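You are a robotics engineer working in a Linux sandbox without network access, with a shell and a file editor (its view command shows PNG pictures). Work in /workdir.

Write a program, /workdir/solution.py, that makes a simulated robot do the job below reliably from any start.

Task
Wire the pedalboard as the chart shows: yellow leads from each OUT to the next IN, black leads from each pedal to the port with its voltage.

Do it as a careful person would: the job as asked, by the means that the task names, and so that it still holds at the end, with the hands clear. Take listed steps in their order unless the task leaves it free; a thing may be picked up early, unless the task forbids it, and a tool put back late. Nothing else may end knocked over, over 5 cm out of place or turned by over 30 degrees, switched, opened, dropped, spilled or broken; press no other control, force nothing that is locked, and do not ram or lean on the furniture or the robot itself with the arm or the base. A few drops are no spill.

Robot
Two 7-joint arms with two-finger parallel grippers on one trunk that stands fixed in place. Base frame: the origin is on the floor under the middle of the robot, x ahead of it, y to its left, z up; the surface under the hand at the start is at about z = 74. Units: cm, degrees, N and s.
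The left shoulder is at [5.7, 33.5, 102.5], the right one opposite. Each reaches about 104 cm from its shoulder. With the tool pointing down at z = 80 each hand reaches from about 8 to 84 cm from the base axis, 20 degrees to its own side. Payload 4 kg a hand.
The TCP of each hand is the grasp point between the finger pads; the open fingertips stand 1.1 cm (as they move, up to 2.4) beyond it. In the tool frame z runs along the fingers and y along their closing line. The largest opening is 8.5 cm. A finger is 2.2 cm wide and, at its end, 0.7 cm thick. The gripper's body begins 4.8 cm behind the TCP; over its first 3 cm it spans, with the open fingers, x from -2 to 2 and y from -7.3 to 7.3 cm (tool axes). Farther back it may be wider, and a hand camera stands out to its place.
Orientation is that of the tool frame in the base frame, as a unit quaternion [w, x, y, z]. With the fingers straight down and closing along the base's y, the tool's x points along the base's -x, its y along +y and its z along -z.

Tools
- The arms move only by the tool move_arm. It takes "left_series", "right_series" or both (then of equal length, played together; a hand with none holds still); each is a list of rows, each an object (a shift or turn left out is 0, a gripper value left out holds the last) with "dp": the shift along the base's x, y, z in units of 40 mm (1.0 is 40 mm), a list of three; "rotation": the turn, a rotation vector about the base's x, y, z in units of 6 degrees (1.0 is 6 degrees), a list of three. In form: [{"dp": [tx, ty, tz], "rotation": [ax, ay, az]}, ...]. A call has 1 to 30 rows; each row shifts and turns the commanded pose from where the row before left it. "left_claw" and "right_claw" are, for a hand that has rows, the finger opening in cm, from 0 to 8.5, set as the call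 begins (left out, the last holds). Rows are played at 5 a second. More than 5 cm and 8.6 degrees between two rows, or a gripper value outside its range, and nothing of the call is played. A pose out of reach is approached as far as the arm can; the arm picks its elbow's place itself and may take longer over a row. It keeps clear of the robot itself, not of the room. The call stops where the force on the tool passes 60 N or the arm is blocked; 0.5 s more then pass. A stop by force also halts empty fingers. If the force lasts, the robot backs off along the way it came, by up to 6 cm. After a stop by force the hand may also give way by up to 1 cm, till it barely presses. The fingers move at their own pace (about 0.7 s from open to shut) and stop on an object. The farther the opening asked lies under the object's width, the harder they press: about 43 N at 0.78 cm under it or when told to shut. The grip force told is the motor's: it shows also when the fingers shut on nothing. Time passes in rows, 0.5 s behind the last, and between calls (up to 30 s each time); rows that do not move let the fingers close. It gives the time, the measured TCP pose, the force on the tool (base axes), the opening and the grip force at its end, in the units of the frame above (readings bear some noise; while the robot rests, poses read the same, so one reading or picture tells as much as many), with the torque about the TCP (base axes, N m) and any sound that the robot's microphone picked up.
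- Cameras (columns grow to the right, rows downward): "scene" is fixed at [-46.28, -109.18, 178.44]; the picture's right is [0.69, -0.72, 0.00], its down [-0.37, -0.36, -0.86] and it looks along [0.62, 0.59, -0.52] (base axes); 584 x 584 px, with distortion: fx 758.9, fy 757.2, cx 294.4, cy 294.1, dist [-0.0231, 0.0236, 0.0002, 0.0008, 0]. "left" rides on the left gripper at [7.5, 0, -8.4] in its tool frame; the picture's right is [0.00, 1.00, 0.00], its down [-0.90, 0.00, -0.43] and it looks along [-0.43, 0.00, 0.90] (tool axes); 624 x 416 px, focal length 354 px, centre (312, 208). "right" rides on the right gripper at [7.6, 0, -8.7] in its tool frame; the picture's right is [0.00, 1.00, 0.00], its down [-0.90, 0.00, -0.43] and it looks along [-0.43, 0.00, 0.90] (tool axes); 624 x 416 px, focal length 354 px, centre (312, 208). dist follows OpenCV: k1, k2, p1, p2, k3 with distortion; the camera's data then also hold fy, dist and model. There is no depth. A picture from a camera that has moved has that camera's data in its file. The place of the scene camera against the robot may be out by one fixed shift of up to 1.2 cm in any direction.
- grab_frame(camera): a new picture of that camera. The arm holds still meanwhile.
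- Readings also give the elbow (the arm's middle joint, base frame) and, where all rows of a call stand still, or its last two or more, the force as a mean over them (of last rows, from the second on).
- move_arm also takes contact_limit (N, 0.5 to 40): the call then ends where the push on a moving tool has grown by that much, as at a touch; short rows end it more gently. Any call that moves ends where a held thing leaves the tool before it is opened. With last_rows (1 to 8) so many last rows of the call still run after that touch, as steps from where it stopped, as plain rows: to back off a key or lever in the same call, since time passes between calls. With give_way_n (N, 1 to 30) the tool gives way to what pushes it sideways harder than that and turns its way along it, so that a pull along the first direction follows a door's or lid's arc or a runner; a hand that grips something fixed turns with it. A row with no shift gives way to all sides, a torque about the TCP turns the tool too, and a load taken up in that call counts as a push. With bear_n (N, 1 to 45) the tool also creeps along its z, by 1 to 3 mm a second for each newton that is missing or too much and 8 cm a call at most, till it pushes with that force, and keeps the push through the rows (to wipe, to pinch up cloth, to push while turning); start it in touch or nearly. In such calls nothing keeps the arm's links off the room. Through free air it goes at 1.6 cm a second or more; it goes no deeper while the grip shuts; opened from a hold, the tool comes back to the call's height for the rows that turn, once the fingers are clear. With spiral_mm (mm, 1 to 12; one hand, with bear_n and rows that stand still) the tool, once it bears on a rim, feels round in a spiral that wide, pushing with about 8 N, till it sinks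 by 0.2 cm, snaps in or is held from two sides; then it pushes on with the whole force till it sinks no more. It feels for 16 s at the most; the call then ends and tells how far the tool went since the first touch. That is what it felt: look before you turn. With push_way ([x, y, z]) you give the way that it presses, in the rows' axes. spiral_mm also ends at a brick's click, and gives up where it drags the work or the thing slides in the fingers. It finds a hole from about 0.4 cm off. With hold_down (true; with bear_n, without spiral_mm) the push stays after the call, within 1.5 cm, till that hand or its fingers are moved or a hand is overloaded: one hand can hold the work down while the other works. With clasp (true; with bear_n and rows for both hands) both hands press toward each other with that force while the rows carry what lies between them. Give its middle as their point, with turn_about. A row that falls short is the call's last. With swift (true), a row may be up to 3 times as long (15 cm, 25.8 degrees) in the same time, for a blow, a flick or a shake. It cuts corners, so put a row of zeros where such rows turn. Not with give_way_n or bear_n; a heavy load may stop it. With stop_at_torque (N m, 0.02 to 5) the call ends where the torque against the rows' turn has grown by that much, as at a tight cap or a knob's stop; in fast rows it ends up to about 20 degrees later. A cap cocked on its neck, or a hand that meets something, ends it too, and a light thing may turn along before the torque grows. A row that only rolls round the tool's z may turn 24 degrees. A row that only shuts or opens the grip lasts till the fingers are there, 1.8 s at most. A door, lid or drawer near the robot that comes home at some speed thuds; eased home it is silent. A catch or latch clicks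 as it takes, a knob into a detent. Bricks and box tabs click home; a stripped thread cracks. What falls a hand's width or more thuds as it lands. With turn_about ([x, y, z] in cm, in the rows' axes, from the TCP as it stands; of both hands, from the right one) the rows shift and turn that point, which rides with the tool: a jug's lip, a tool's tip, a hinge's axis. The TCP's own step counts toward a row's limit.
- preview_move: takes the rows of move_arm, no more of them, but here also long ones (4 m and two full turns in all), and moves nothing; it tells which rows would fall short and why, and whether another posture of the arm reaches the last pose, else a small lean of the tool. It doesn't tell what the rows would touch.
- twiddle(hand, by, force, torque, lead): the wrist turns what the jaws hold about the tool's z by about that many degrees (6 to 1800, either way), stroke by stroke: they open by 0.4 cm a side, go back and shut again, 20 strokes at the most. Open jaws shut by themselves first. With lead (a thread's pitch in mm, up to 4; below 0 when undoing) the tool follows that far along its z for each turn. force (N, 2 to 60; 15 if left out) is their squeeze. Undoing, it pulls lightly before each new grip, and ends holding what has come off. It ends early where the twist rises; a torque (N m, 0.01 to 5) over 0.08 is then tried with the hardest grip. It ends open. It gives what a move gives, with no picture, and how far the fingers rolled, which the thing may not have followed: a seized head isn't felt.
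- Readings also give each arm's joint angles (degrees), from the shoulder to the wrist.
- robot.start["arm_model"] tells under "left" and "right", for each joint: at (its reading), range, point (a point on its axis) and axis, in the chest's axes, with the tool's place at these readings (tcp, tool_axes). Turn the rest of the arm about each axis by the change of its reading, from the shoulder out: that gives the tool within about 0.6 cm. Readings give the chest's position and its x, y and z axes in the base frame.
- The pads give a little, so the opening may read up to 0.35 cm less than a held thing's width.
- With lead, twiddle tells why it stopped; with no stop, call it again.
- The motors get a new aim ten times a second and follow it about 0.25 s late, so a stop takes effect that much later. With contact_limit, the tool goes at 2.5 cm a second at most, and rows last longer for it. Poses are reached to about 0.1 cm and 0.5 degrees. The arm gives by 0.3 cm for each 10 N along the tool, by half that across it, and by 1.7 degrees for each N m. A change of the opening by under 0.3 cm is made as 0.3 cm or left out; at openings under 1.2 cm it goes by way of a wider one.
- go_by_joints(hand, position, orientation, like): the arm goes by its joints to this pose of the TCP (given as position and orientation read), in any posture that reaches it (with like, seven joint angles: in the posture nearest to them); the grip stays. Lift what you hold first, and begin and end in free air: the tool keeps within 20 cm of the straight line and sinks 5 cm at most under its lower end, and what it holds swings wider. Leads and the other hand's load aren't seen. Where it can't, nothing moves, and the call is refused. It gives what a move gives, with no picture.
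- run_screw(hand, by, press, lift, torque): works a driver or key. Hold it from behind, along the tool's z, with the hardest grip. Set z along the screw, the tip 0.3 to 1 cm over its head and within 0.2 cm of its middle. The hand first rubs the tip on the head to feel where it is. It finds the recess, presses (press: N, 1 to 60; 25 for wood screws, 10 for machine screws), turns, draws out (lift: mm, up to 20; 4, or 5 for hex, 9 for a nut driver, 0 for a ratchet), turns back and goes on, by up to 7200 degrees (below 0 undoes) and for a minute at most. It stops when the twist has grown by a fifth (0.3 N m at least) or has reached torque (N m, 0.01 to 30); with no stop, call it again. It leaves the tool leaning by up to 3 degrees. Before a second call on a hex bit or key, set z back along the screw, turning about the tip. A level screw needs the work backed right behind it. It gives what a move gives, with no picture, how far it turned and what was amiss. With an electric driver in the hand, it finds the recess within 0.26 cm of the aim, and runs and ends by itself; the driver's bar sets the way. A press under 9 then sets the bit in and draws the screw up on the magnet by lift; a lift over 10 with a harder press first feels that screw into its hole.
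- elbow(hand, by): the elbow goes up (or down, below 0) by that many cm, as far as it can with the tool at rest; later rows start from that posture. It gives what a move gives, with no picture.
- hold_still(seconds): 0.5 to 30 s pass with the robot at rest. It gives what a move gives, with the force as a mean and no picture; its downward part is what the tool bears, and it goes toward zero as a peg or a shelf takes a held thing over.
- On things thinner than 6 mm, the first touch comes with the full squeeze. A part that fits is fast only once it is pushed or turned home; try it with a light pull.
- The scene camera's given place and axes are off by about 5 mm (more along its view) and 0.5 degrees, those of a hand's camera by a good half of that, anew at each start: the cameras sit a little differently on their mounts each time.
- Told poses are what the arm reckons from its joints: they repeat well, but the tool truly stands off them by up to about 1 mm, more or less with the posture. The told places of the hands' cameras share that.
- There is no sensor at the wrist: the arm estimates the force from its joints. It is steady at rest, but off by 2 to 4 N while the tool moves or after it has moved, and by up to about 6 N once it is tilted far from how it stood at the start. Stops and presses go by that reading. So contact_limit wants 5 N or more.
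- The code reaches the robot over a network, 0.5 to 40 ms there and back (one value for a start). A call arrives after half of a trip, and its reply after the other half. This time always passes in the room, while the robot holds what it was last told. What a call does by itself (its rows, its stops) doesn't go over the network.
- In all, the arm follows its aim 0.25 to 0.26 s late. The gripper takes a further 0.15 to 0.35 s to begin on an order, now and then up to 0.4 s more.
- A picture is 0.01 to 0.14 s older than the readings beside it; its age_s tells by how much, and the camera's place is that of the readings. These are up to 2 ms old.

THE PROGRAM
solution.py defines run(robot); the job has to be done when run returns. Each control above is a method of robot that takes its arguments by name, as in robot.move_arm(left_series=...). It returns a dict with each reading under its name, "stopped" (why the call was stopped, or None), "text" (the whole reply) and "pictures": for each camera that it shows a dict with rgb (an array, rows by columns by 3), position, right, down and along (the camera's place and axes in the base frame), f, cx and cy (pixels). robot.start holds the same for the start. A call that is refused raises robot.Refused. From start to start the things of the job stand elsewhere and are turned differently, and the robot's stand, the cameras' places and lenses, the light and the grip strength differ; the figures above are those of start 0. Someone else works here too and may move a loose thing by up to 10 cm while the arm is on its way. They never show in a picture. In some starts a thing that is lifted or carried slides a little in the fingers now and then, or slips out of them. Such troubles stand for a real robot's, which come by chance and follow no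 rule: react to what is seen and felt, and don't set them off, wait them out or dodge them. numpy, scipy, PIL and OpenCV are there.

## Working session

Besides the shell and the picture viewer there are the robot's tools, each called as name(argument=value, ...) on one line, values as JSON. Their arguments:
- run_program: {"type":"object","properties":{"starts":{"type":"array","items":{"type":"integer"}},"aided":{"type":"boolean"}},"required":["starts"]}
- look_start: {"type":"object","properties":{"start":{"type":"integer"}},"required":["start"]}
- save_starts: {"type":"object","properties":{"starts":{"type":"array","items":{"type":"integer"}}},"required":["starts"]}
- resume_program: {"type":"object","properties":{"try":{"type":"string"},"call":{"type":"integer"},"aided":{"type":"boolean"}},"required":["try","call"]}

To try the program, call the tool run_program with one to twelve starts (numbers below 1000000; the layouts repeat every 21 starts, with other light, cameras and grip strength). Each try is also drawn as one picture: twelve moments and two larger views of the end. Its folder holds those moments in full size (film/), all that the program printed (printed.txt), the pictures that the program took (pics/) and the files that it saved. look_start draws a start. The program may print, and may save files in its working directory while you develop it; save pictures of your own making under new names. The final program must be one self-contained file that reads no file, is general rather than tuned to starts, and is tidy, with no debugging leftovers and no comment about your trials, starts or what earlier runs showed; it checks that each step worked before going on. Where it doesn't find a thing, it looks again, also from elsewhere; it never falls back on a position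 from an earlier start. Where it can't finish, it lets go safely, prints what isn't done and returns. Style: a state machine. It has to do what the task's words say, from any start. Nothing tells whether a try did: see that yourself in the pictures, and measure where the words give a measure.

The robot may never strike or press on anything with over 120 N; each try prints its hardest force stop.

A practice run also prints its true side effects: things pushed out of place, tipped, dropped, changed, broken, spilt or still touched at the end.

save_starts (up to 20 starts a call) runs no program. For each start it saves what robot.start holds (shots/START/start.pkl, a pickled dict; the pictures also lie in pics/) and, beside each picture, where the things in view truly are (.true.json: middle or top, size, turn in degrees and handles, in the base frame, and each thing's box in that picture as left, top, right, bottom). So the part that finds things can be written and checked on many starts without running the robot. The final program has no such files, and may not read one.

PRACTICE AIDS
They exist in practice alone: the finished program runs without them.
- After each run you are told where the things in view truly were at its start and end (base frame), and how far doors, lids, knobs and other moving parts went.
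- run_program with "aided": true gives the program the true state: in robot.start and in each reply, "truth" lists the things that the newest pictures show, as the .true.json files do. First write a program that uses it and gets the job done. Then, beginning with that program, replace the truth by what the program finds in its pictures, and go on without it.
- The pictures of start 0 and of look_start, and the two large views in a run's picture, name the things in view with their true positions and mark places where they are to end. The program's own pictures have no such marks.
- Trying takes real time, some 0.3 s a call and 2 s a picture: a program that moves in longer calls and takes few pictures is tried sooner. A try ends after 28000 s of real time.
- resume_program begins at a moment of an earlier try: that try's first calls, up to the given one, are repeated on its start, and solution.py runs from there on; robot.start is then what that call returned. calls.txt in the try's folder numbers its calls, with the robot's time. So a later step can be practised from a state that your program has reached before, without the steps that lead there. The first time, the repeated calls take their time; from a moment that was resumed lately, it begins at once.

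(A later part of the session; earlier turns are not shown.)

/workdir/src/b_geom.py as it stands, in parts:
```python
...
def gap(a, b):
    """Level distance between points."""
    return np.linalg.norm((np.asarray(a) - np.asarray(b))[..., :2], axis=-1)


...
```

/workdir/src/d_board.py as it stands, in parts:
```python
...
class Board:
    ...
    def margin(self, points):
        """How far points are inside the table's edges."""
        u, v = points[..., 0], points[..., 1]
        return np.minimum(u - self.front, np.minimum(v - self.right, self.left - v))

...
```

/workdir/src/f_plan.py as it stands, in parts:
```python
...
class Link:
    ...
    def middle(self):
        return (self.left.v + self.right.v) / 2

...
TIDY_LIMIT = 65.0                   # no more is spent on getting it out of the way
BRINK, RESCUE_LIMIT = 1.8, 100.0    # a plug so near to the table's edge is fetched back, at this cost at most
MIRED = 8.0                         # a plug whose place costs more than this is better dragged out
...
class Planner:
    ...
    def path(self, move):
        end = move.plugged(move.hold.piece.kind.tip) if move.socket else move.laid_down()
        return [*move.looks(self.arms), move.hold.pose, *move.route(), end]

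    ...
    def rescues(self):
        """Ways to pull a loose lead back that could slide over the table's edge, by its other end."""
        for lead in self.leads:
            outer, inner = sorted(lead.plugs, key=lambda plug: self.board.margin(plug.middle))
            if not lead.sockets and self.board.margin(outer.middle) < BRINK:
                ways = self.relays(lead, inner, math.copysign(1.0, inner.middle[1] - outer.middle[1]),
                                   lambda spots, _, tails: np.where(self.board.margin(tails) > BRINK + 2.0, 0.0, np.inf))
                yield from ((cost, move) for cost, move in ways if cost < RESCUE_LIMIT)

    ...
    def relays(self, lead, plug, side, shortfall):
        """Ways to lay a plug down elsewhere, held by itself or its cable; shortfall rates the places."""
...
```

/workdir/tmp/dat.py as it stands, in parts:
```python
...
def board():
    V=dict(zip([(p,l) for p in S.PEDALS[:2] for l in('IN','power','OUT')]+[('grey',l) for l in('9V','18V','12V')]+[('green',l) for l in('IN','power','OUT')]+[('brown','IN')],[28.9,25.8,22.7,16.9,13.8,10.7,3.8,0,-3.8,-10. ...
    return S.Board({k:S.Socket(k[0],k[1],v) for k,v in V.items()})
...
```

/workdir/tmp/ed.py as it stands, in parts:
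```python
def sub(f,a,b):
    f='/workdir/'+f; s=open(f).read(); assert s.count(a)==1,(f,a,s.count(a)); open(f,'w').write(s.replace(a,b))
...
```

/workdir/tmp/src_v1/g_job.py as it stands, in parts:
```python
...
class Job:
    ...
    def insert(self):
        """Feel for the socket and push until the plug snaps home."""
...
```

```bash
cd /workdir && cat tmp/psim.py | head -150; cat dev/build.py; cat tmp/ed.py
```

```text
"""Offline kinematic test of the planner: psim.py [-v] layouts..."""
import sys; sys.path.insert(0,'/workdir/tmp')
from dat import *
import json,types,time
from dataclasses import replace
from scipy.optimize import brentq
def sockets():
    d=dict(board().sockets)
    for p,v in zip(S.PEDALS,('9V','12V','18V')): d[p,'power']=S.Socket(p,v,d[p,'power'].v)
    return d
def resample(P):
    s=np.r_[0,np.cumsum(np.linalg.norm(np.diff(P,axis=0),axis=1))]; t=np.linspace(0,s[-1],int(round(s[-1]))+1)
    return np.stack([np.interp(t,s,P[:,i]) for i in range(3)],1)
def curve(kind,a,b):
    t=np.linspace(0,1,60)[:,None]
    def B(k): return (1-t)**3*a.rear+3*(1-t)**2*t*(a.rear-k*a.axis)+3*(1-t)*t*t*(b.rear-k*b.axis)+t**3*b.rear
    L=lambda k:np.linalg.norm(np.diff(B(k),axis=0),axis=1).sum()-kind.cable_length
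    k=8.0 if not(a.socket or b.socket) else (brentq(L,0.5,60) if L(0.5)<0 else 3.0)
    P=resample(B(k)); n=len(P); rise=np.zeros(n)
    for p,away in ((a,np.arange(n)),(b,np.arange(n)[::-1])): rise=np.maximum(rise,bool(p.socket)*np.cos(np.minimum(away,16)*np.pi/32)**2)
    P[:,2]=kind.cable_radius+rise*(4.1-kind.cable_radius); return P
def lead(kind,a,b): return S.Lead(kind,[a,b],curve(kind,a,b))
def lying(kind,p,yaw): return S.Plug(kind,S.lifted(np.array(p,float),kind.radius),float(yaw))
OFF={0:-2.5,1:-7.5,2:-2.5,3:-7.5,4:-7.5,5:-12.5,7:-7.5,8:-12.5,9:2.5,10:-2.5,11:2.5,12:-7.5,13:-7.5,14:-2.5,15:-17.5,16:-7.5,17:-7.5,18:-7.5,19:-17.5,20:-7.5}
def setup(n):
    st=pickle.load(open(f'/workdir/shots/{n}/start.pkl','rb')); T=json.load(open(glob.glob(f'/workdir/shots/{n}/pics/*scene*.true.json')[0]))
    T=T if isinstance(T,list) else T.get('things',T)
    F=S.Frame(np.array([70.8,OFF[n],74.0]),0.0) if n!=6 else S.Frame(S.Frame(np.array([63.5,36.6,74.0]),44.9).base([0,11.43,0]),44.9)
    job=S.Job(types.SimpleNamespace(start=st)); job.arms.frames={h:F for h in S.HANDS}
    job.sockets=sockets(); B=job.board=S.Board(job.sockets); B.front,B.left,B.right=-21,57.3,-62.4; job.links=S.list_links(job.sockets,['red','blue','green','brown'])
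    P=[t for t in T if 'plug' in t['name']]; leads=[]
    C=np.array([t for t in T if 'lead' in t['name']][-1]['corners']); e=C[0],C[np.argmax(S.gap(C,C[0]))]; d=S.unit(e[0]-e[1])
    P+=[dict(name='power plug',centre=e[i]+s*2.5*d,yaw=S.bearing(d)-90) for i,s in ((0,1),(1,-1))]
    for a,b in zip(P[::2],P[1::2]):
        kind=S.PATCH if 'patch' in a['name'] else S.POWER; ca,cb=F.local(a['centre']),F.local(b['centre']); pl=[]
        for t,c,o in ((a,ca,cb),(b,cb,ca)):
            yaw=t['yaw']+90-F.yaw
            if S.heading(yaw)@(c-o)<0: yaw-=180
            pl.append(lying(kind,c-S.heading(yaw)*(kind.tip-1)/2,S.wrap(yaw)))
        leads.append(lead(kind,*pl))
    return job,leads
def apply(job,leads,m):
    p=m.hold.piece; L=min((l for l in leads if l.kind is p.kind),key=lambda l:S.gap(l.beads[:,:3],p.middle).min()); k=L.kind; length=k.cable_length+5.1
    places=[pl for pl,_ in m.stations]; held=min(L.plugs,key=lambda q:S.gap(q.middle,p.middle)+99*(bool(q.socket) and not p.socket)); job.plugged.pop(p.socket,None); far=L.far_plug(held); behind=S.gap(held.middle,p.middle)
    if m.socket:
        new=S.Plug.seated(k,m.socket); job.plugged[m.socket]=0.0
        if not far.socket:
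            tail=S.trail(L,far.middle,p.middle,*places[:3]); head=np.array([-15.0,m.socket.v,0]); tail=tail.copy(); tail[0]=0.7*tail[0]-0.3*16; d=S.unit(S.lifted(tail-head,0)); far=lying(k,head+d*(length-8.5),S.bearing(d))
    elif behind>9 and not far.socket or (isinstance(p,S.Plug) and abs(S.wrap(m.stations[-1][1]-p.yaw))<1e-6):
        d=S.lifted(places[-1]-p.middle,0); new=lying(k,held.middle+d,held.yaw); far=far if far.socket else lying(k,far.middle+d*[0.6,1,0],far.yaw)
    else:
        yaw=m.stations[-1][1]
        if S.heading(p.yaw)@held.axis<0: yaw+=180
        new=lying(k,places[-1]+behind*S.heading(yaw),S.wrap(yaw))
        if not far.socket:
            tail=S.trail(L,far.middle,p.middle,*places); d=S.unit(S.lifted(tail-places[-1],0)); far=lying(k,places[-1]+d*(length-behind),S.bearing(d))
    leads[leads.index(L)]=lead(k,new,far)
def mv(m): p=m.hold.piece; return '%s %s%s(%.0f,%.0f)%s%s%s>%s' % (m.hold.hand[0], p.kind.name[0].upper(), '' if isinstance(p,S.Plug) else 'c',p.middle[0],p.middle[1],'t%.0f'%m.hold.tilt if m.hold.tilt else '', 'T'*bool(m.hold.turn), 'R'*bool(m.hold.roll), m.socket and '%s%s'%(m.socket.box[:3],m.socket.label) or '(%.0f,%.0f)'%tuple(m.stations[-1][0][:2]))
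def render(job,leads):
    im=np.full((130,500,3),225,np.uint8); C=lambda p:(int((58-p[1])*4.1),int((9-p[0])*4.1))
    for lo,hi in job.board.boxes: cv2.rectangle(im,C(lo),C(hi),(150,150,150),-1)
    cv2.line(im,C((-21,58)),C((-21,-63)),(0,0,0))
    for l in leads:
        col=(0,170,230) if l.kind is S.PATCH else (0,0,0)
        for a,b in zip(l.course,l.course[1:]): cv2.line(im,C(a),C(b),col,1)
        for p in l.plugs: cv2.line(im,C(p.at(-1.5)),C(p.at(1.5)),col,4); cv2.line(im,C(p.rear),C(p.tip),col,1)
    return im
def play(n,limit=32):
    job,leads=setup(n); out=[]; ims=[render(job,leads)]
    while job.open_links and len(out)<limit:
        job.planner=S.Planner(job.arms,job.board,leads,job.made,job.setbacks); job.tried.append(job.open_links[0])
        m=next(job.proposals(),None)
        if m is None: out.append('STUCK'); break
        out.append(mv(m)); job.made.append(m); apply(job,leads,m); job.moved=getattr(job,'moved',None); ims.append(render(job,leads)); cv2.putText(ims[-1],out[-1],(4,14),0,.45,(200,0,0))
    return out,ims,job
if __name__=='__main__':
    v='-v' in sys.argv; ns=[int(a) for a in sys.argv[1:] if a[0]!='-'] or range(21)
    for n in ns:
        out,ims,job=play(n); print(n,len(out),'open',len(job.open_links),'cable',sum('c(' in o for o in out),' | '.join(out) if v else '',flush=True)
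    while len(ims)%3: ims.append(ims[0]*0)
    cv2.imwrite('/workdir/tmp/v.png',np.vstack([np.hstack(ims[i:i+3]) for i in range(0,len(ims),3)]))
import glob,sys
def core(): return ''.join(open(f).read() for f in sorted(glob.glob('/workdir/src/*.py')))
def load():
    import types; m=types.ModuleType('sol'); sys.modules['sol']=m; exec(compile(core(),'sol','exec'),m.__dict__); return m
if __name__=='__main__':
    open('/workdir/solution.py','w').write(core()+''.join('\n'+open(f).read() for f in sys.argv[1:]))
def sub(f,a,b):
    f='/workdir/'+f; s=open(f).read(); assert s.count(a)==1,(f,a,s.count(a)); open(f,'w').write(s.replace(a,b))
def between(f,a,b,new):
    f='/workdir/'+f; s=open(f).read(); assert s.count(a)==1,(f,a,s.count(a)); i=s.index(a); j=s.index(b,i+1) if b else len(s); open(f,'w').write(s[:i]+new+s[j:])
```

```bash
cd /workdir && sed -n 288,315p src/f_plan.py; cat dev/spy.py; cat tmp/br.py
```

```text
        """The cost of a hold: endless if it can't be taken, high if other cables are in the fingers' way."""
        if (not self.arms.within_reach(hold.hand, hold.pose) or self.board.margin(hold.piece.middle) < 0.8
                or hand_gap(hold.pose, hold.opening, self.board.skin).min() < 0.4):
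            return np.inf
        beads, step = self.others(lead), self.sidestep(hold)
        if not isinstance(hold.piece, Plug) and gap(beads[:, :3], hold.piece.middle).min() < 0.6:
            return np.inf
        beads[:, 0] += step * is_arched(beads)
        room = hold.room(beads)
        if ((room < 0.0) & (beads[:, 2] > 3.0) & (beads[:, 3] > 0.5)).any():        # a seated plug does not give way
            return np.inf
        room = (room - np.interp(beads[:, 2], [2.9, 3.4], [0.0, 0.8])).min()       # the fingers' links can catch a high cable
        near = [failed for failed in self.setbacks if gap(failed.hold.piece.middle, hold.piece.middle) < 2.5]
        alike = [failed for failed in self.setbacks if (failed.hold.hand, failed.hold.tilt) == (hold.hand, hold.tilt)
                 and (failed in near or socket and failed.socket == socket)]
        return (np.interp(room, [-0.15, 0.1, 0.6], [40.0, 6.0, 0.0]) + np.interp(abs(hold.pose.yaw), [100, 170], [0, 6])
                + 4.0 * step + 3.5 * len(near) * (len(near) + 1) + 2.0 * len(alike))

    def mire(self, lead, places):
        """The cost of a plug's lying at places: in or by loops, where it can't be seen, or where moves have failed."""
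        loops = self.others(lead, seated=[True])
        lack = np.interp(loops[:, 2], [0.5, 2.9, 4.1], [2.4, 3.2, 4.8]) - gap(places[..., None, :], loops[:, :3])
        unseen = sum(20.0 * (gap(places, plug.middle) < 7.0) for plug in lead.plugs if not plug.match)
        failed = sum(5.0 * (gap(places, move.hold.piece.middle) < 3.0) for move in self.setbacks)
        inside = ((loops[:, 2] > 1.5) & (loops[:, 0] < places[..., :1]) & (np.abs(loops[:, 1] - places[..., 1:2]) < 0.5)).any(-1)
        return 10.0 * (np.maximum(lack.max(-1), 0.0) + inside) + unseen + failed

    def cramping(self, places):

import pickle as _pickle, time as _time, traceback as _tb
_LOG = open('log.txt', 'a', buffering=1)
def log(*a): print(*a, file=_LOG)
np.set_printoptions(suppress=True, linewidth=250, precision=2)
class Spy:
    """Development wrapper: logs calls and saves pictures."""
    def __init__(s, robot):
        s.r = robot; s.start = robot.start; s.Refused = robot.Refused; s.n = 0; s.c = 0; s.last = dict(robot.start); s.arms = None; s.tag = ''
    def __getattr__(s, name):
        def call(**kw):
            try: rep = getattr(s.r, name)(**kw)
            except s.Refused as e: log('   REFUSED', name, str(e)[:200]); s.c += 1; raise
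            s.c += 1
            if name == 'preview_move':
                if 'fall short' in rep['text']: log('   #%d preview:' % s.c, rep['text'][:230].replace('\n', ' '))
                return rep
            s.last.update(rep)
            if name == 'grab_frame':
                cam = kw['camera']; d = dict(rep['pictures'][cam]); d.update(cam=cam, tag=s.tag, call=s.c, truth=rep.get('truth'), reading={k: v for k, v in s.last.items() if k.startswith(('left_', 'right_'))})
                if s.arms and cam != 'scene':
                    f = s.arms.frames[cam]; d.update(frame=(f.origin.copy(), f.yaw), mount=s.arms.mounts[cam].copy())
                _pickle.dump(d, open('p%03d.pkl' % s.n, 'wb')); log('   #%d pic %d %s %s' % (s.c, s.n, cam, s.tag), [l for l in rep['text'].split('\n') if l.startswith('heard')] or ''); s.n += 1
                return rep
            out = '   #%d t=%.1f %s' % (s.c, rep['time'], name[:4])
            for h in HANDS:
                if h + '_series' in kw or kw.get('hand') == h:
                    w, x, y, z = rep[h + '_orientation']; f = s.arms.frames[h]
                    p = Pose.of(f.local(rep[h + '_position']), f.axes @ Rotation.from_quat([x, y, z, w]).as_matrix())
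                    out += ' %s%s %s op%.2f F%s q%s' % (h[0], p.place.round(2), p.angles.round().astype(int), rep[h + '_opening'], np.round(np.array(rep[h + '_force']) @ f.axes.T).astype(int), np.round(rep[h + '_joint angles']).astype(int))
            extra = [l for l in rep['text'].split('\n') if 'joints allow' not in l and not l.startswith(('left_', 'right_', 'chest', 'time', 'stopped', 'stops so far'))]
            log('   ' + ' '.join(out.split()).replace('[ ', '['), {k: v for k, v in kw.items() if k in ('contact_limit', 'bear_n', 'by')} or '', ('STOP ' + rep['stopped'])[:150] if rep['stopped'] else '', extra or '')
            return rep
        return call
def _pc(p): return '%s(%s y%.0f p%.0f m%.2f)' % (type(p).__name__ if not getattr(p, 'socket', None) else str(p.socket), ' '.join('%.2f' % x for x in p.middle), p.yaw, p.pitch, p.match)
def _mv(m): return '%s %s %s tilt%.0f turn%.0f roll%.0f -> %s %s' % (m.hold.hand, m.hold.piece.kind.name, _pc(m.hold.piece), m.hold.tilt, m.hold.turn, m.hold.roll, m.socket or 'lay', ' '.join('(%.0f %.0f y%.0f)' % (p[0], p[1], y) for p, y in m.stations))
def _dump(job):
    P = lambda p: dict(kind=p.kind.name, middle=p.middle, yaw=p.yaw, pitch=p.pitch, match=p.match, socket=p.socket and (p.socket.box, p.socket.label))
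    return dict(sockets={k: (s.label, s.v) for k, s in job.sockets.items()} if job.sockets else None, edges=job.board and (job.board.front, job.board.left, job.board.right), plugged={(s.box, s.label): float(x) for s, x in job.plugged.items()},
                leads=job.planner and [dict(plugs=[P(p) for p in l.plugs], course=l.course) for l in job.planner.leads], frames={h: (f.origin, f.yaw) for h, f in job.arms.frames.items()}, mounts=job.arms.mounts,
                arm_model=job.arms.robot.start['arm_model'], chest=job.arms.robot.start['chest position'], n=job.arms.robot.n, call=job.arms.robot.c, tried=[l and job.links.index(l) for l in job.tried])
class DevJob(Job):
    surveys = 0
    def step(self, state):
        spy = self.arms.robot; spy.tag = state.name; nb = len(self.setbacks); t = _time.process_time()
        if (_time.time() - T0 > DEV_LIMIT or len(self.made) > 45) and state is State.PLAN: log('TIME LIMIT'); print('DEV TIME LIMIT'); return State.FINISH
        nxt = super().step(state)
        log('%s -> %s cpu %.1f %s' % (state.name, nxt.name, _time.process_time() - t, 'SETBACK' if len(self.setbacks) > nb else ''))
        if state is State.READ_SOCKETS and self.sockets: log('sockets', [(s.label, round(float(s.v), 2)) for s in self.sockets.values()], self.arms.frames, self.arms.mounts)
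        if state is State.SURVEY and self.planner:
            log('S%d edges %s ok=%s' % (self.surveys, np.round([self.board.front, self.board.left, self.board.right], 1), self.is_as_expected(self.planner.leads)))
            for l in self.planner.leads:
                if len(l.sockets) < 2: log('     ', l.kind.name, *map(_pc, l.plugs))
            _pickle.dump(_dump(self), open('s%03d.pkl' % self.surveys, 'wb')); self.surveys += 1
        if state is State.PLAN and nxt is State.LOOK: log('MOVE %d' % len(self.tried), _mv(self.move))
        if state is State.INSPECT: log('   plugged', {str(s): round(float(x), 2) for s, x in self.plugged.items() if x}, len(self.plugged))
        if state is State.AIM: log('   slide %.2f' % self.move.hold.slide)
        if state in (State.ENTER, State.FEEL, State.SEAT): log('   depth %.2f' % self.tip()[0])
        if state is State.WITHDRAW: log('   withdraw', _mv(self.move))
        if state is State.LOOK: log('   seen', _pc(self.move.hold.piece))
        return nxt
DEV_PICS, DEV_LIMIT, T0 = True, 3600, _time.time()
def run(robot):
    spy = Spy(robot); job = DevJob(spy); spy.arms = job.arms
    try: job.run()
    except Exception: log(_tb.format_exc()); print(_tb.format_exc()[-600:])
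    print('moves', len(job.tried), 'setbacks', len(job.setbacks), 'plugged', len(job.plugged), 'open', len(job.open_links), 'sim %.0f' % spy.last['time'], 'wall %.0f' % (_time.time() - T0))
import sys,re
# one line per move: number, hand, kind, place, hold, goal, remarks
for run in sys.argv[1:]:
    print('==',run); out=[]
    for l in open(f'/workdir/runs/{run}/log.txt'):
        m=re.match(r'MOVE (\d+) (\w)\w+ (\w)\w+ (.*?)\((\S+) (\S+) \S+ y(\S+) p\S+ m(\S+)\) tilt(\S+) turn(\S+) roll(\S+) -> (.*?) ?(\(.*)?$',l)
        if m:
            n,h,k,ty,u,v,y,mt,t,tu,ro,goal,st=m.groups()
            out.append('%s %s%s%s(%.0f,%.0f,y%s)%s%s%s>%s'%(n,h,k.upper(),{'Plug':'','Piece':'c'}.get(ty,'@'),float(u),float(v),y,'t'+t if float(t) else '','T'*(abs(float(tu))>1),'R'*(abs(float(ro))>1),goal.replace(' ','') if goal!='lay' else st[st.rfind('('):].replace(' ',',')))
        elif out:
            if 'SETBACK' in l: out[-1]+=' !'+l.split()[0]
            elif 'ok=False' in l: out[-1]+=' ?'
            elif 'heard' in l and 'pop' in l: out[-1]+=' POP'
            elif 'heard' in l and 'thud' in l: out[-1]+=' THUD'
            elif 'STOP' in l and 'contact_limit' not in l and 'bear_n' not in l: out[-1]+=' STOP'
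            elif 'spiral' in l or ("'bear_n': 9" in l): out[-1]+=' spi'
            elif 'bear_n' in l: out[-1]+=' rock'
            elif l.startswith(('Trace','TIME','NOTE')): out[-1]+=' '+l.strip()[:60]
    print(' | '.join(out))
```

```bash
cd /workdir && cat tmp/t_brink.py; time python3 tmp/t_brink.py 022_start105 021_start52 021_start47 2>&1 | tail -20
```

```text
import sys,glob,pickle,re; sys.path.insert(0,'/workdir/tmp')
from t_look2 import *
from psim import mv
tot=0
for run in sorted(sum([glob.glob('runs/'+a+'*') for a in sys.argv[1:]],[])):
    run=run[5:]
    for k in range(len(glob.glob(f'runs/{run}/s???.pkl'))):
        job=jobof(run,k); tot+=1; P=job.planner
        for l in P.leads:
            m=[job.board.margin(p.middle) for p in l.plugs]
            if not l.sockets and min(m)<2.3:
                o=sorted(P.rescues(),key=lambda x:x[0])
                print(run,k,l.kind.name,[(p.middle[:2].round(1).tolist(),round(float(p.match),2)) for p in l.plugs],np.round(m,1),[('%.0f'%c,mv(x)) for c,x in o[:1]],[mv(x) for x in P.ranked(o,1)])
print(tot)
021_start47 3 black [([-15.3, -61.7], 0.94), ([-13.0, -32.6], 0.77)] [2.  7.8] [] []
021_start47 4 black [([-12.9, -32.6], 0.85), ([-15.2, -61.8], 0.94)] [7.9 2. ] [] []
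021_start47 5 black [([-15.5, -49.3], 0.96), ([-18.5, -12.3], 0.91)] [5.3 2.3] [] []
021_start47 5 black [([-12.9, -32.7], 0.85), ([-15.2, -61.8], 0.93)] [7.9 2. ] [] []
021_start47 6 black [([-12.9, -32.6], 0.84), ([-15.3, -61.8], 0.93)] [7.9 1.9] [] []
021_start47 7 black [([-15.2, -61.8], 0.93), ([-12.9, -32.6], 0.85)] [2.  7.9] [] []
021_start47 8 black [([-15.2, -61.8], 0.94), ([-12.9, -32.7], 0.84)] [1.9 7.9] [] []
021_start47 9 black [([-15.3, -61.8], 0.93), ([-13.0, -32.6], 0.85)] [1.9 7.8] [] []
021_start47 10 black [([-13.0, -32.6], 0.85), ([-15.2, -61.8], 0.93)] [7.8 2. ] [] []
021_start47 11 black [([-13.0, -32.6], 0.86), ([-15.2, -61.8], 0.93)] [7.8 2. ] [] []
021_start47 12 black [([-14.9, -62.1], 0.94), ([-13.1, -31.3], 0.97)] [1.7 7.7] [('11', 'r B(-13,-31)T>(-13,-23)')] ['r B(-13,-31)T>(-13,-23)']
021_start52 0 black [([-10.5, -9.0], 0.96), ([-19.9, -44.9], 0.94)] [10.3  0.9] [('13', 'l B(-10,-9)t-12>(-15,30)')] ['l B(-10,-9)t-12>(-15,30)']
022_start105 21 black [([-6.7, -26.6], 0.83), ([-17.6, -61.8], 0.91)] [14.1  2.2] [] []
022_start105 34 yellow [([-10.1, -27.0], 0.97), ([-20.4, -12.6], 0.75)] [10.7  0.4] [('19', 'r Y(-10,-27)R>(-7,-55)')] ['r Y(-10,-27)R>(-7,-55)']
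022_start105 35 yellow [([-10.0, -26.8], 0.98), ([-20.7, -11.5], 0.75)] [10.8  0.1] [('17', 'r Y(-10,-27)t-24>(-9,-55)')] ['r Y(-10,-27)t-24>(-9,-55)']
92
real	0m1.530s
user	0m1.229s
sys	0m0.252s
```

```bash
cd /workdir && time python3 tmp/psim.py 2>&1 | tail -25; cat tmp/rdbg.py
```

```text
0 21 open 0 cable 2 
1 18 open 0 cable 0 
2 17 open 0 cable 0 
3 14 open 0 cable 0 
4 18 open 0 cable 0 
5 18 open 0 cable 0 
6 18 open 0 cable 3 
7 16 open 0 cable 1 
8 16 open 0 cable 0 
9 18 open 0 cable 2 
10 19 open 0 cable 0 
11 20 open 0 cable 1 
12 18 open 0 cable 0 
13 18 open 0 cable 3 
14 19 open 0 cable 1 
15 18 open 0 cable 1 
16 21 open 0 cable 1 
17 17 open 0 cable 0 
18 20 open 0 cable 3 
19 17 open 0 cable 0 
20 21 open 0 cable 2 
"""rdbg.py run move: options of the first open link in a real survey"""
import sys; sys.path.insert(0,'/workdir/tmp')
from t_look2 import *
from psim import mv
run=sys.argv[1]
for m in sys.argv[2:]:
    job=jobof(run,survey_before(run,int(m)))
    P=job.planner; links=job.open_links; sh=P.share_out(links)
    for l in links: print(l, l in sh and ([S.np.round(p.middle[:2],1) for p in sh[l].plugs], P.way_out(sh[l],links[:links.index(l)])))
    link=links[0]; lead=sh[link]; plug,socket,side=P.next_plug(lead,link); print(plug.middle,socket,side,'mire',P.mire(lead,plug.middle))
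    for name,o in (('seat',P.seatings(lead,plug,socket,side)),('stage',P.stagings(lead,plug,socket,side)),('clear',P.clearings(lead,plug)),('drag',P.drags(lead,plug))):
        o=sorted(o,key=lambda x:x[0]); print(name,len(o),[('%.1f'%c,mv(m),P.is_clear(m)) for c,m in o[:4]])
    print([mv(m) for m in S.itertools.islice(job.proposals(),6)])
real	2m16.884s
user	2m14.909s
sys	0m1.639s
```

```bash
cd /workdir && python3 - <<'E'
import sys; sys.path.insert(0,'tmp')
from ed import *
sub('src/f_plan.py',"BRINK, RESCUE_LIMIT = 1.8, 100.0 ","BRINK, RESCUE_LIMIT = 1.2, 100.0 ")
sub('src/f_plan.py',"""                ways = self.relays(lead, inner, math.copysign(1.0, inner.middle[1] - outer.middle[1]),
                                   lambda spots, _, tails: np.where(self.board.margin(tails) > BRINK + 2.0, 0.0, np.inf))
""","""                ways = self.relays(lead, inner, math.copysign(1.0, inner.middle[1] - outer.middle[1]), lambda spots, _, tails:
                                   np.where(self.board.margin(tails) > BRINK + 2.0, 0.2 * gap(spots, inner.middle), np.inf))
""")
E
python3 tmp/t_brink.py 022_start105 021_start52 021_start47 2>&1 | tail -6; python3 tmp/rdbg.py 022_start105 14 15 16 20 2>&1 | cut -c1-330; python3 tmp/br.py 022_start105 022_start111
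```

```text
021_start47 12 black [([-14.9, -62.1], 0.94), ([-13.1, -31.3], 0.97)] [1.7 7.7] [] []
021_start52 0 black [([-10.5, -9.0], 0.96), ([-19.9, -44.9], 0.94)] [10.3  0.9] [('17', 'r B(-10,-9)>(-7,0)')] ['r B(-10,-9)>(-7,0)']
022_start105 21 black [([-6.7, -26.6], 0.83), ([-17.6, -61.8], 0.91)] [14.1  2.2] [] []
022_start105 34 yellow [([-10.1, -27.0], 0.97), ([-20.4, -12.6], 0.75)] [10.7  0.4] [('25', 'r Y(-10,-27)R>(-7,-55)')] ['r Y(-10,-27)R>(-7,-55)']
022_start105 35 yellow [([-10.0, -26.8], 0.98), ([-20.7, -11.5], 0.75)] [10.8  0.1] [('22', 'r Y(-10,-27)t-24>(-9,-55)')] ['r Y(-10,-27)t-24>(-9,-55)']
92
black lead between blue 12V and grey 12V ([array([-10.4, -55.4]), array([ -3.3, -19.1])], (0.0, None))
black lead between grey 18V and green 18V ([array([ -2.7, -53.6]), array([ -2.7, -16.9])], (0.0, None))
yellow lead between green OUT and brown IN ([array([-16.6, -12.5]), array([ -6.6, -43.6])], (np.float64(-8.994825369398711), np.float64(-17.03689768664276)))
[ -3.27 -19.1    0.17] blue 12V 1.0 mire 20.0
seat 0 []
stage 0 []
clear 11 [('37.4', 'r B(-3,-54)>(-7,-61)', True), ('38.1', 'r B(-3,-54)t12>(-7,-61)', True), ('38.1', 'r B(-3,-54)t-12>(-7,-61)', True), ('38.4', 'r B(-3,-54)T>(-7,-61)', True)]
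drag 46 [('33.2', 'r B(-10,-55)>(-18,-61)', True), ('33.9', 'r B(-10,-55)t12>(-18,-61)', True), ('33.9', 'r B(-10,-55)t-12>(-18,-61)', True), ('34.2', 'r B(-10,-55)T>(-18,-61)', True)]
['r B(-10,-55)>(-18,-61)', 'r B(-10,-55)t12>(-18,-61)', 'r B(-10,-55)t-12>(-18,-61)', 'r B(-10,-55)T>(-18,-61)', 'r B(-10,-55)t24>(-18,-61)', 'r B(-10,-55)t-24>(-18,-61)']
black lead between blue 12V and grey 12V ([array([-17.8, -61.6]), array([ -6.9, -26.4])], (0.0, None))
black lead between grey 18V and green 18V ([array([ -4.8, -23.9]), array([ -1.6, -59. ])], (0.0, None))
yellow lead between green OUT and brown IN ([array([-16.8, -12.8]), array([ -7.3, -44.1])], (np.float64(-8.661937969986653), np.float64(-17.03689768664276)))
[ -6.92 -26.39   0.55] blue 12V 1.0 mire 0.0
seat 64 [('46.0', 'r B(-7,-26)t28>blu12V', True), ('46.8', 'r B(-7,-26)t28>blu12V', True), ('47.6', 'r B(-7,-26)t28>blu12V', True), ('48.6', 'r B(-7,-26)t28>blu12V', True)]
stage 7 [('57.3', 'r B(-7,-26)t12>(-15,0)', True), ('58.0', 'r B(-7,-26)t24>(-15,0)', True), ('58.3', 'r B(-7,-26)t-12T>(-15,0)', True), ('59.0', 'r B(-7,-26)t-24T>(-15,0)', True)]
clear 6 [('63.3', 'r Bc(-6,-28)t12>(-10,-29)', True), ('64.8', 'r Bc(-6,-28)t24>(-10,-29)', True), ('65.4', 'r Bc(-6,-28)t-12T>(-10,-29)', True), ('66.9', 'r Bc(-6,-28)t-24T>(-10,-29)', True)]
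drag 0 []
['r B(-7,-26)t28>blu12V', 'r B(-7,-26)t28>blu12V', 'r B(-7,-26)t28>blu12V', 'r B(-7,-26)t28>blu12V', 'r B(-7,-26)t28>blu12V', 'r B(-7,-26)t28>blu12V']
black lead between blue 12V and grey 12V ([array([-17.9, -61.6]), array([ -6.9, -26.3])], (0.0, None))
black lead between grey 18V and green 18V ([array([ -7.2, -60. ]), array([ -5. , -23.9])], (0.0, None))
yellow lead between green OUT and brown IN ([array([ -7.2, -44. ]), array([-16.6, -12.7])], (np.float64(-8.767083933992964), np.float64(-17.03689768664276)))
[ -6.93 -26.33   0.55] blue 12V 1.0 mire 0.0
seat 64 [('52.8', 'r B(-7,-26)t20>blu12V', True), ('53.5', 'r B(-7,-26)t20>blu12V', True), ('54.5', 'r B(-7,-26)t20>blu12V', True), ('55.6', 'r B(-7,-26)t20>blu12V', True)]
stage 10 [('56.9', 'r B(-7,-26)>(-15,0)', True), ('57.6', 'r B(-7,-26)t12>(-15,0)', True), ('57.9', 'r B(-7,-26)T>(-15,0)', True), ('58.4', 'r B(-7,-26)t24>(-15,0)', True)]
clear 6 [('66.9', 'r Bc(-6,-28)t12>(-11,-27)', True), ('68.3', 'r Bc(-6,-28)t24>(-11,-27)', True), ('68.9', 'r Bc(-6,-28)t-12T>(-11,-27)', True), ('70.3', 'r Bc(-6,-28)t-24T>(-11,-27)', True)]
drag 0 []
['r B(-7,-26)t20>blu12V', 'r B(-7,-26)t20>blu12V', 'r B(-7,-26)t20>blu12V', 'r B(-7,-26)t20>blu12V', 'r B(-7,-26)t20>blu12V', 'r B(-7,-26)>(-15,0)']
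black lead between blue 12V and grey 12V ([array([-17.8, -61.6]), array([ -7.2, -26.2])], (0.0, None))
black lead between grey 18V and green 18V ([array([ -5.3, -23.7]), array([ -7.5, -56.3])], (0.0, None))
yellow lead between green OUT and brown IN ([array([-16.5, -12.7]), array([ -7.7, -44.2])], (np.float64(-8.775054463829235), np.float64(-17.03689768664276)))
[ -7.17 -26.22   0.55] blue 12V 1.0 mire 0.0
seat 64 [('44.1', 'r B(-7,-26)t28>blu12V', True), ('45.0', 'r B(-7,-26)t28>blu12V', True), ('46.0', 'r B(-7,-26)t28>blu12V', True), ('47.3', 'r B(-7,-26)t28>blu12V', True)]
stage 15 [('56.8', 'r B(-7,-26)>(-15,0)', True), ('57.0', 'r B(-7,-26)t24>(-15,0)', True), ('57.5', 'r B(-7,-26)t12>(-15,0)', True), ('57.5', 'r B(-7,-26)t-12>(-15,0)', True)]
clear 8 [('67.9', 'r B(-5,-24)R>(-12,-24)', True), ('69.1', 'r Bc(-6,-28)t12>(-11,-28)', False), ('69.4', 'r B(-5,-24)TR>(-12,-24)', True), ('70.5', 'r Bc(-6,-28)t24>(-11,-28)', True)]
drag 0 []
['r B(-7,-26)t28>blu12V', 'r B(-7,-26)t28>blu12V', 'r B(-7,-26)t28>blu12V', 'r B(-7,-26)t28>blu12V', 'r B(-7,-26)t28>blu12V', 'r B(-7,-26)t28>blu12V']
== 022_start105
1 rB(-7,-42,y-87)t-34>(-15,-55,y-98) | 2 rB(-5,-38,y-110)t-24>(-10,-55,y-97) | 3 rY(-4,11,y-93)R>(-9,-60,y-92) | 4 lY(-8,8,y-93)t28>greenIN rock ? | 5 lY(-14,12,y80)t12>blueOUT rock | 6 lY(-18,6,y-94)t12>blueIN rock rock rock !SEAT | 7 lY@(-2,15,y0)t12>blueIN | 8 lY(-16,39,y89)t12>redOUT !CARRY ? | 9 lY(-17,39,y93)t20>redOUT | 10 rB(-10,-18,y82)>(-16,-4,y92) | 11 lB(-16,-4,y91)t12>red9V | 12 lB(-15,-5,y-88)t12>grey9V | 13 rY(-8,-27,y88)>(-16,-13,y100) ? | 14 rB(-10,-55,y-97)>(-18,-61,y-110) | 15 rB(-2,-59,y-73)>(-7,-60,y-94) | 16 rB(-7,-60,y-100)>(-12,-60,y-101) | 17 rBc(-10,-56,y-112)T>(-7,-54,y-94) | 18 rBc(-4,-51,y-122)T>(-7,-48,y-94) | 19 rB(-7,-60,y-97)>(-7,-55,y-93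) | 20 rB(-7,-56,y-130)T>(-7,-60,y-93) | 21 rB(-7,-60,y-104)>(-12,-60,y-100) | 22 rB(-12,-60,y-113)T>(-12,-55,y-102) | 23 rBc(-8,-54,y-146)T>(-11,-51,y-102) | 24 rB(-13,-59,y-120)T>(-7,-60,y-93) | 25 rB(-7,-60,y-96)>(-12,-60,y-100) | 26 rB(-12,-60,y-110)>(-16,-55,y-109) | 27 rBc(-9,-52,y-152)T>(-12,-44,y-109) | 28 rB(-16,-54,y-78)t24>(-16,-51,y-112) !CARRY | 29 rB(-6,-24,y83)R>(-9,-16,y77) !GRASP | 30 rBc(-17,-50,y-109)>(-13,-46,y-109) | 31 rBc(-16,-50,y-121)T>(-7,-54,y-93) !GRASP | 32 rBc(-13,-47,y-141)t24T>(-10,-50,y-101) | 33 rB(-6,-24,y82)R>(-15,-3,y94) | 34 lB(-15,-3,y85)t12>blue12V | 35 rB(-14,-45,y-96)>(-12,-55,y-90) | 36 rBc(-15,-13,y-106)>(-8,-11,y-84) THUD ? | 37 rB(-8,-19,y-56)t12>grey12V ? | 38 rB(-12,-18,y82)t12>grey18V ? | 39 rB(-13,-32,y-87)t12>green18V !WITHDRAW ? | 40 rB(-13,-32,y-91)t20>green18V !WITHDRAW ? | 41 rB(-10,-32,y-84)t12>green18V ? ? | 43 lYc(-8,17,y7)t24>(-11,-17,y-102) !CARRY ? ?
== 022_start111
1 lB(-7,-45,y-91)t-44T>(-13,-48,y-101) | 2 lYc(-3,40,y-92)>(-9,36,y-92) ? | 3 lYc(-5,17,y-69)t24>(-10,-41,y-90) | 4 lY(-12,9,y-90)t12>greenIN | 5 lY(-15,47,y88)>(-9,59,y80) | 6 lY(-14,19,y85)t20>blueOUT | 7 lY(-15,27,y-102)t12>blueIN | 8 lY(-16,46,y86)t12>redOUT | 9 lB(-14,3,y84)t12>red9V | 10 lB(-13,-32,y-91)t-34T>(-16,-46,y-92) | 11 lB(-13,0,y-95)t12>grey9V | 12 lB(-14,-9,y86)t6>blue12V | 13 lB(-15,-10,y-95)t12>grey12V | 14 lB(-6,-11,y79)>(-15,-7,y93) | 15 lY(-10,-16,y88)>(-7,-13,y84) | 16 lYc(-8,-21,y-92)>(-7,-25,y-92) | 17 lYc(-7,-23,y79)>(-8,-18,y82) | 18 lYc(-8,-22,y-95)>(-12,-26,y-95) | 19 lY(-10,-16,y75)>(-12,-12,y91) | 20 lYc(-12,-26,y-109)t24>(-10,-31,y-109) | 21 lY(-10,-17,y91)>(-12,-7,y92) | 22 lYc(-11,-15,y-81)>(-16,-21,y-81) | 23 lY(-17,-12,y97)TR>(-13,-3,y95) | 24 lYc(-12,-13,y96)>(-9,-17,y96) | 25 lB(-14,-2,y124)T>(-16,2,y96) | 26 lB(-17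,2,y119)T>(-16,-3,y97) | 27 lB(-18,1,y126)T>(-18,6,y97) | 28 lB(-18,6,y119)T>(-16,17,y92) | 29 lB(-16,17,y108)t20>grey18V | 30 lY(-15,-27,y-82)t24>(-12,-39,y-91) | 31 lY(-14,-7,y82)R>(-10,-7,y88) !GRASP | 32 lYc(-13,-25,y99)T>(-9,-25,y99) | 33 lB(-16,-21,y-99)t12>green18V | 34 lYc(-12,-11,y108)T>(-13,-16,y102) | 35 lY(-15,-10,y105)t-12T>(-10,-13,y95) | 36 lY(-10,-13,y92)T>(-15,-12,y104) | 37 lYc(-14,-16,y101)T>(-9,-18,y93) | 38 lYc(-7,-20,y97)T>(-12,-21,y102) | 39 lY(-13,-14,y105)T>(-18,-18,y112) | 40 lY(-18,-18,y109)T>(-16,-22,y113) | 41 lYc(-14,-28,y109)T>(-11,-27,y107) | 42 lYc(-12,-25,y105)T>(-7,-22,y95) | 43 lY(-8,-18,y95)>(-9,-13,y96) | 44 lY(-9,-13,y97)T>(-13,-16,y105) | 45 lY(-14,-16,y108)T>(-13,-12,y103) | 46 lYc(-12,-16,y105)T>(-8,-18,y95) TIME LIMIT
```

```bash
cd /workdir && python3 dev/build.py dev/spy.py && python3 -c "import solution" && rm -rf tmp/src_v7 && cp -r src tmp/src_v7 && df -h . | tail -1
```

```text
/dev/vda        252G   18G   64G  22% /
```

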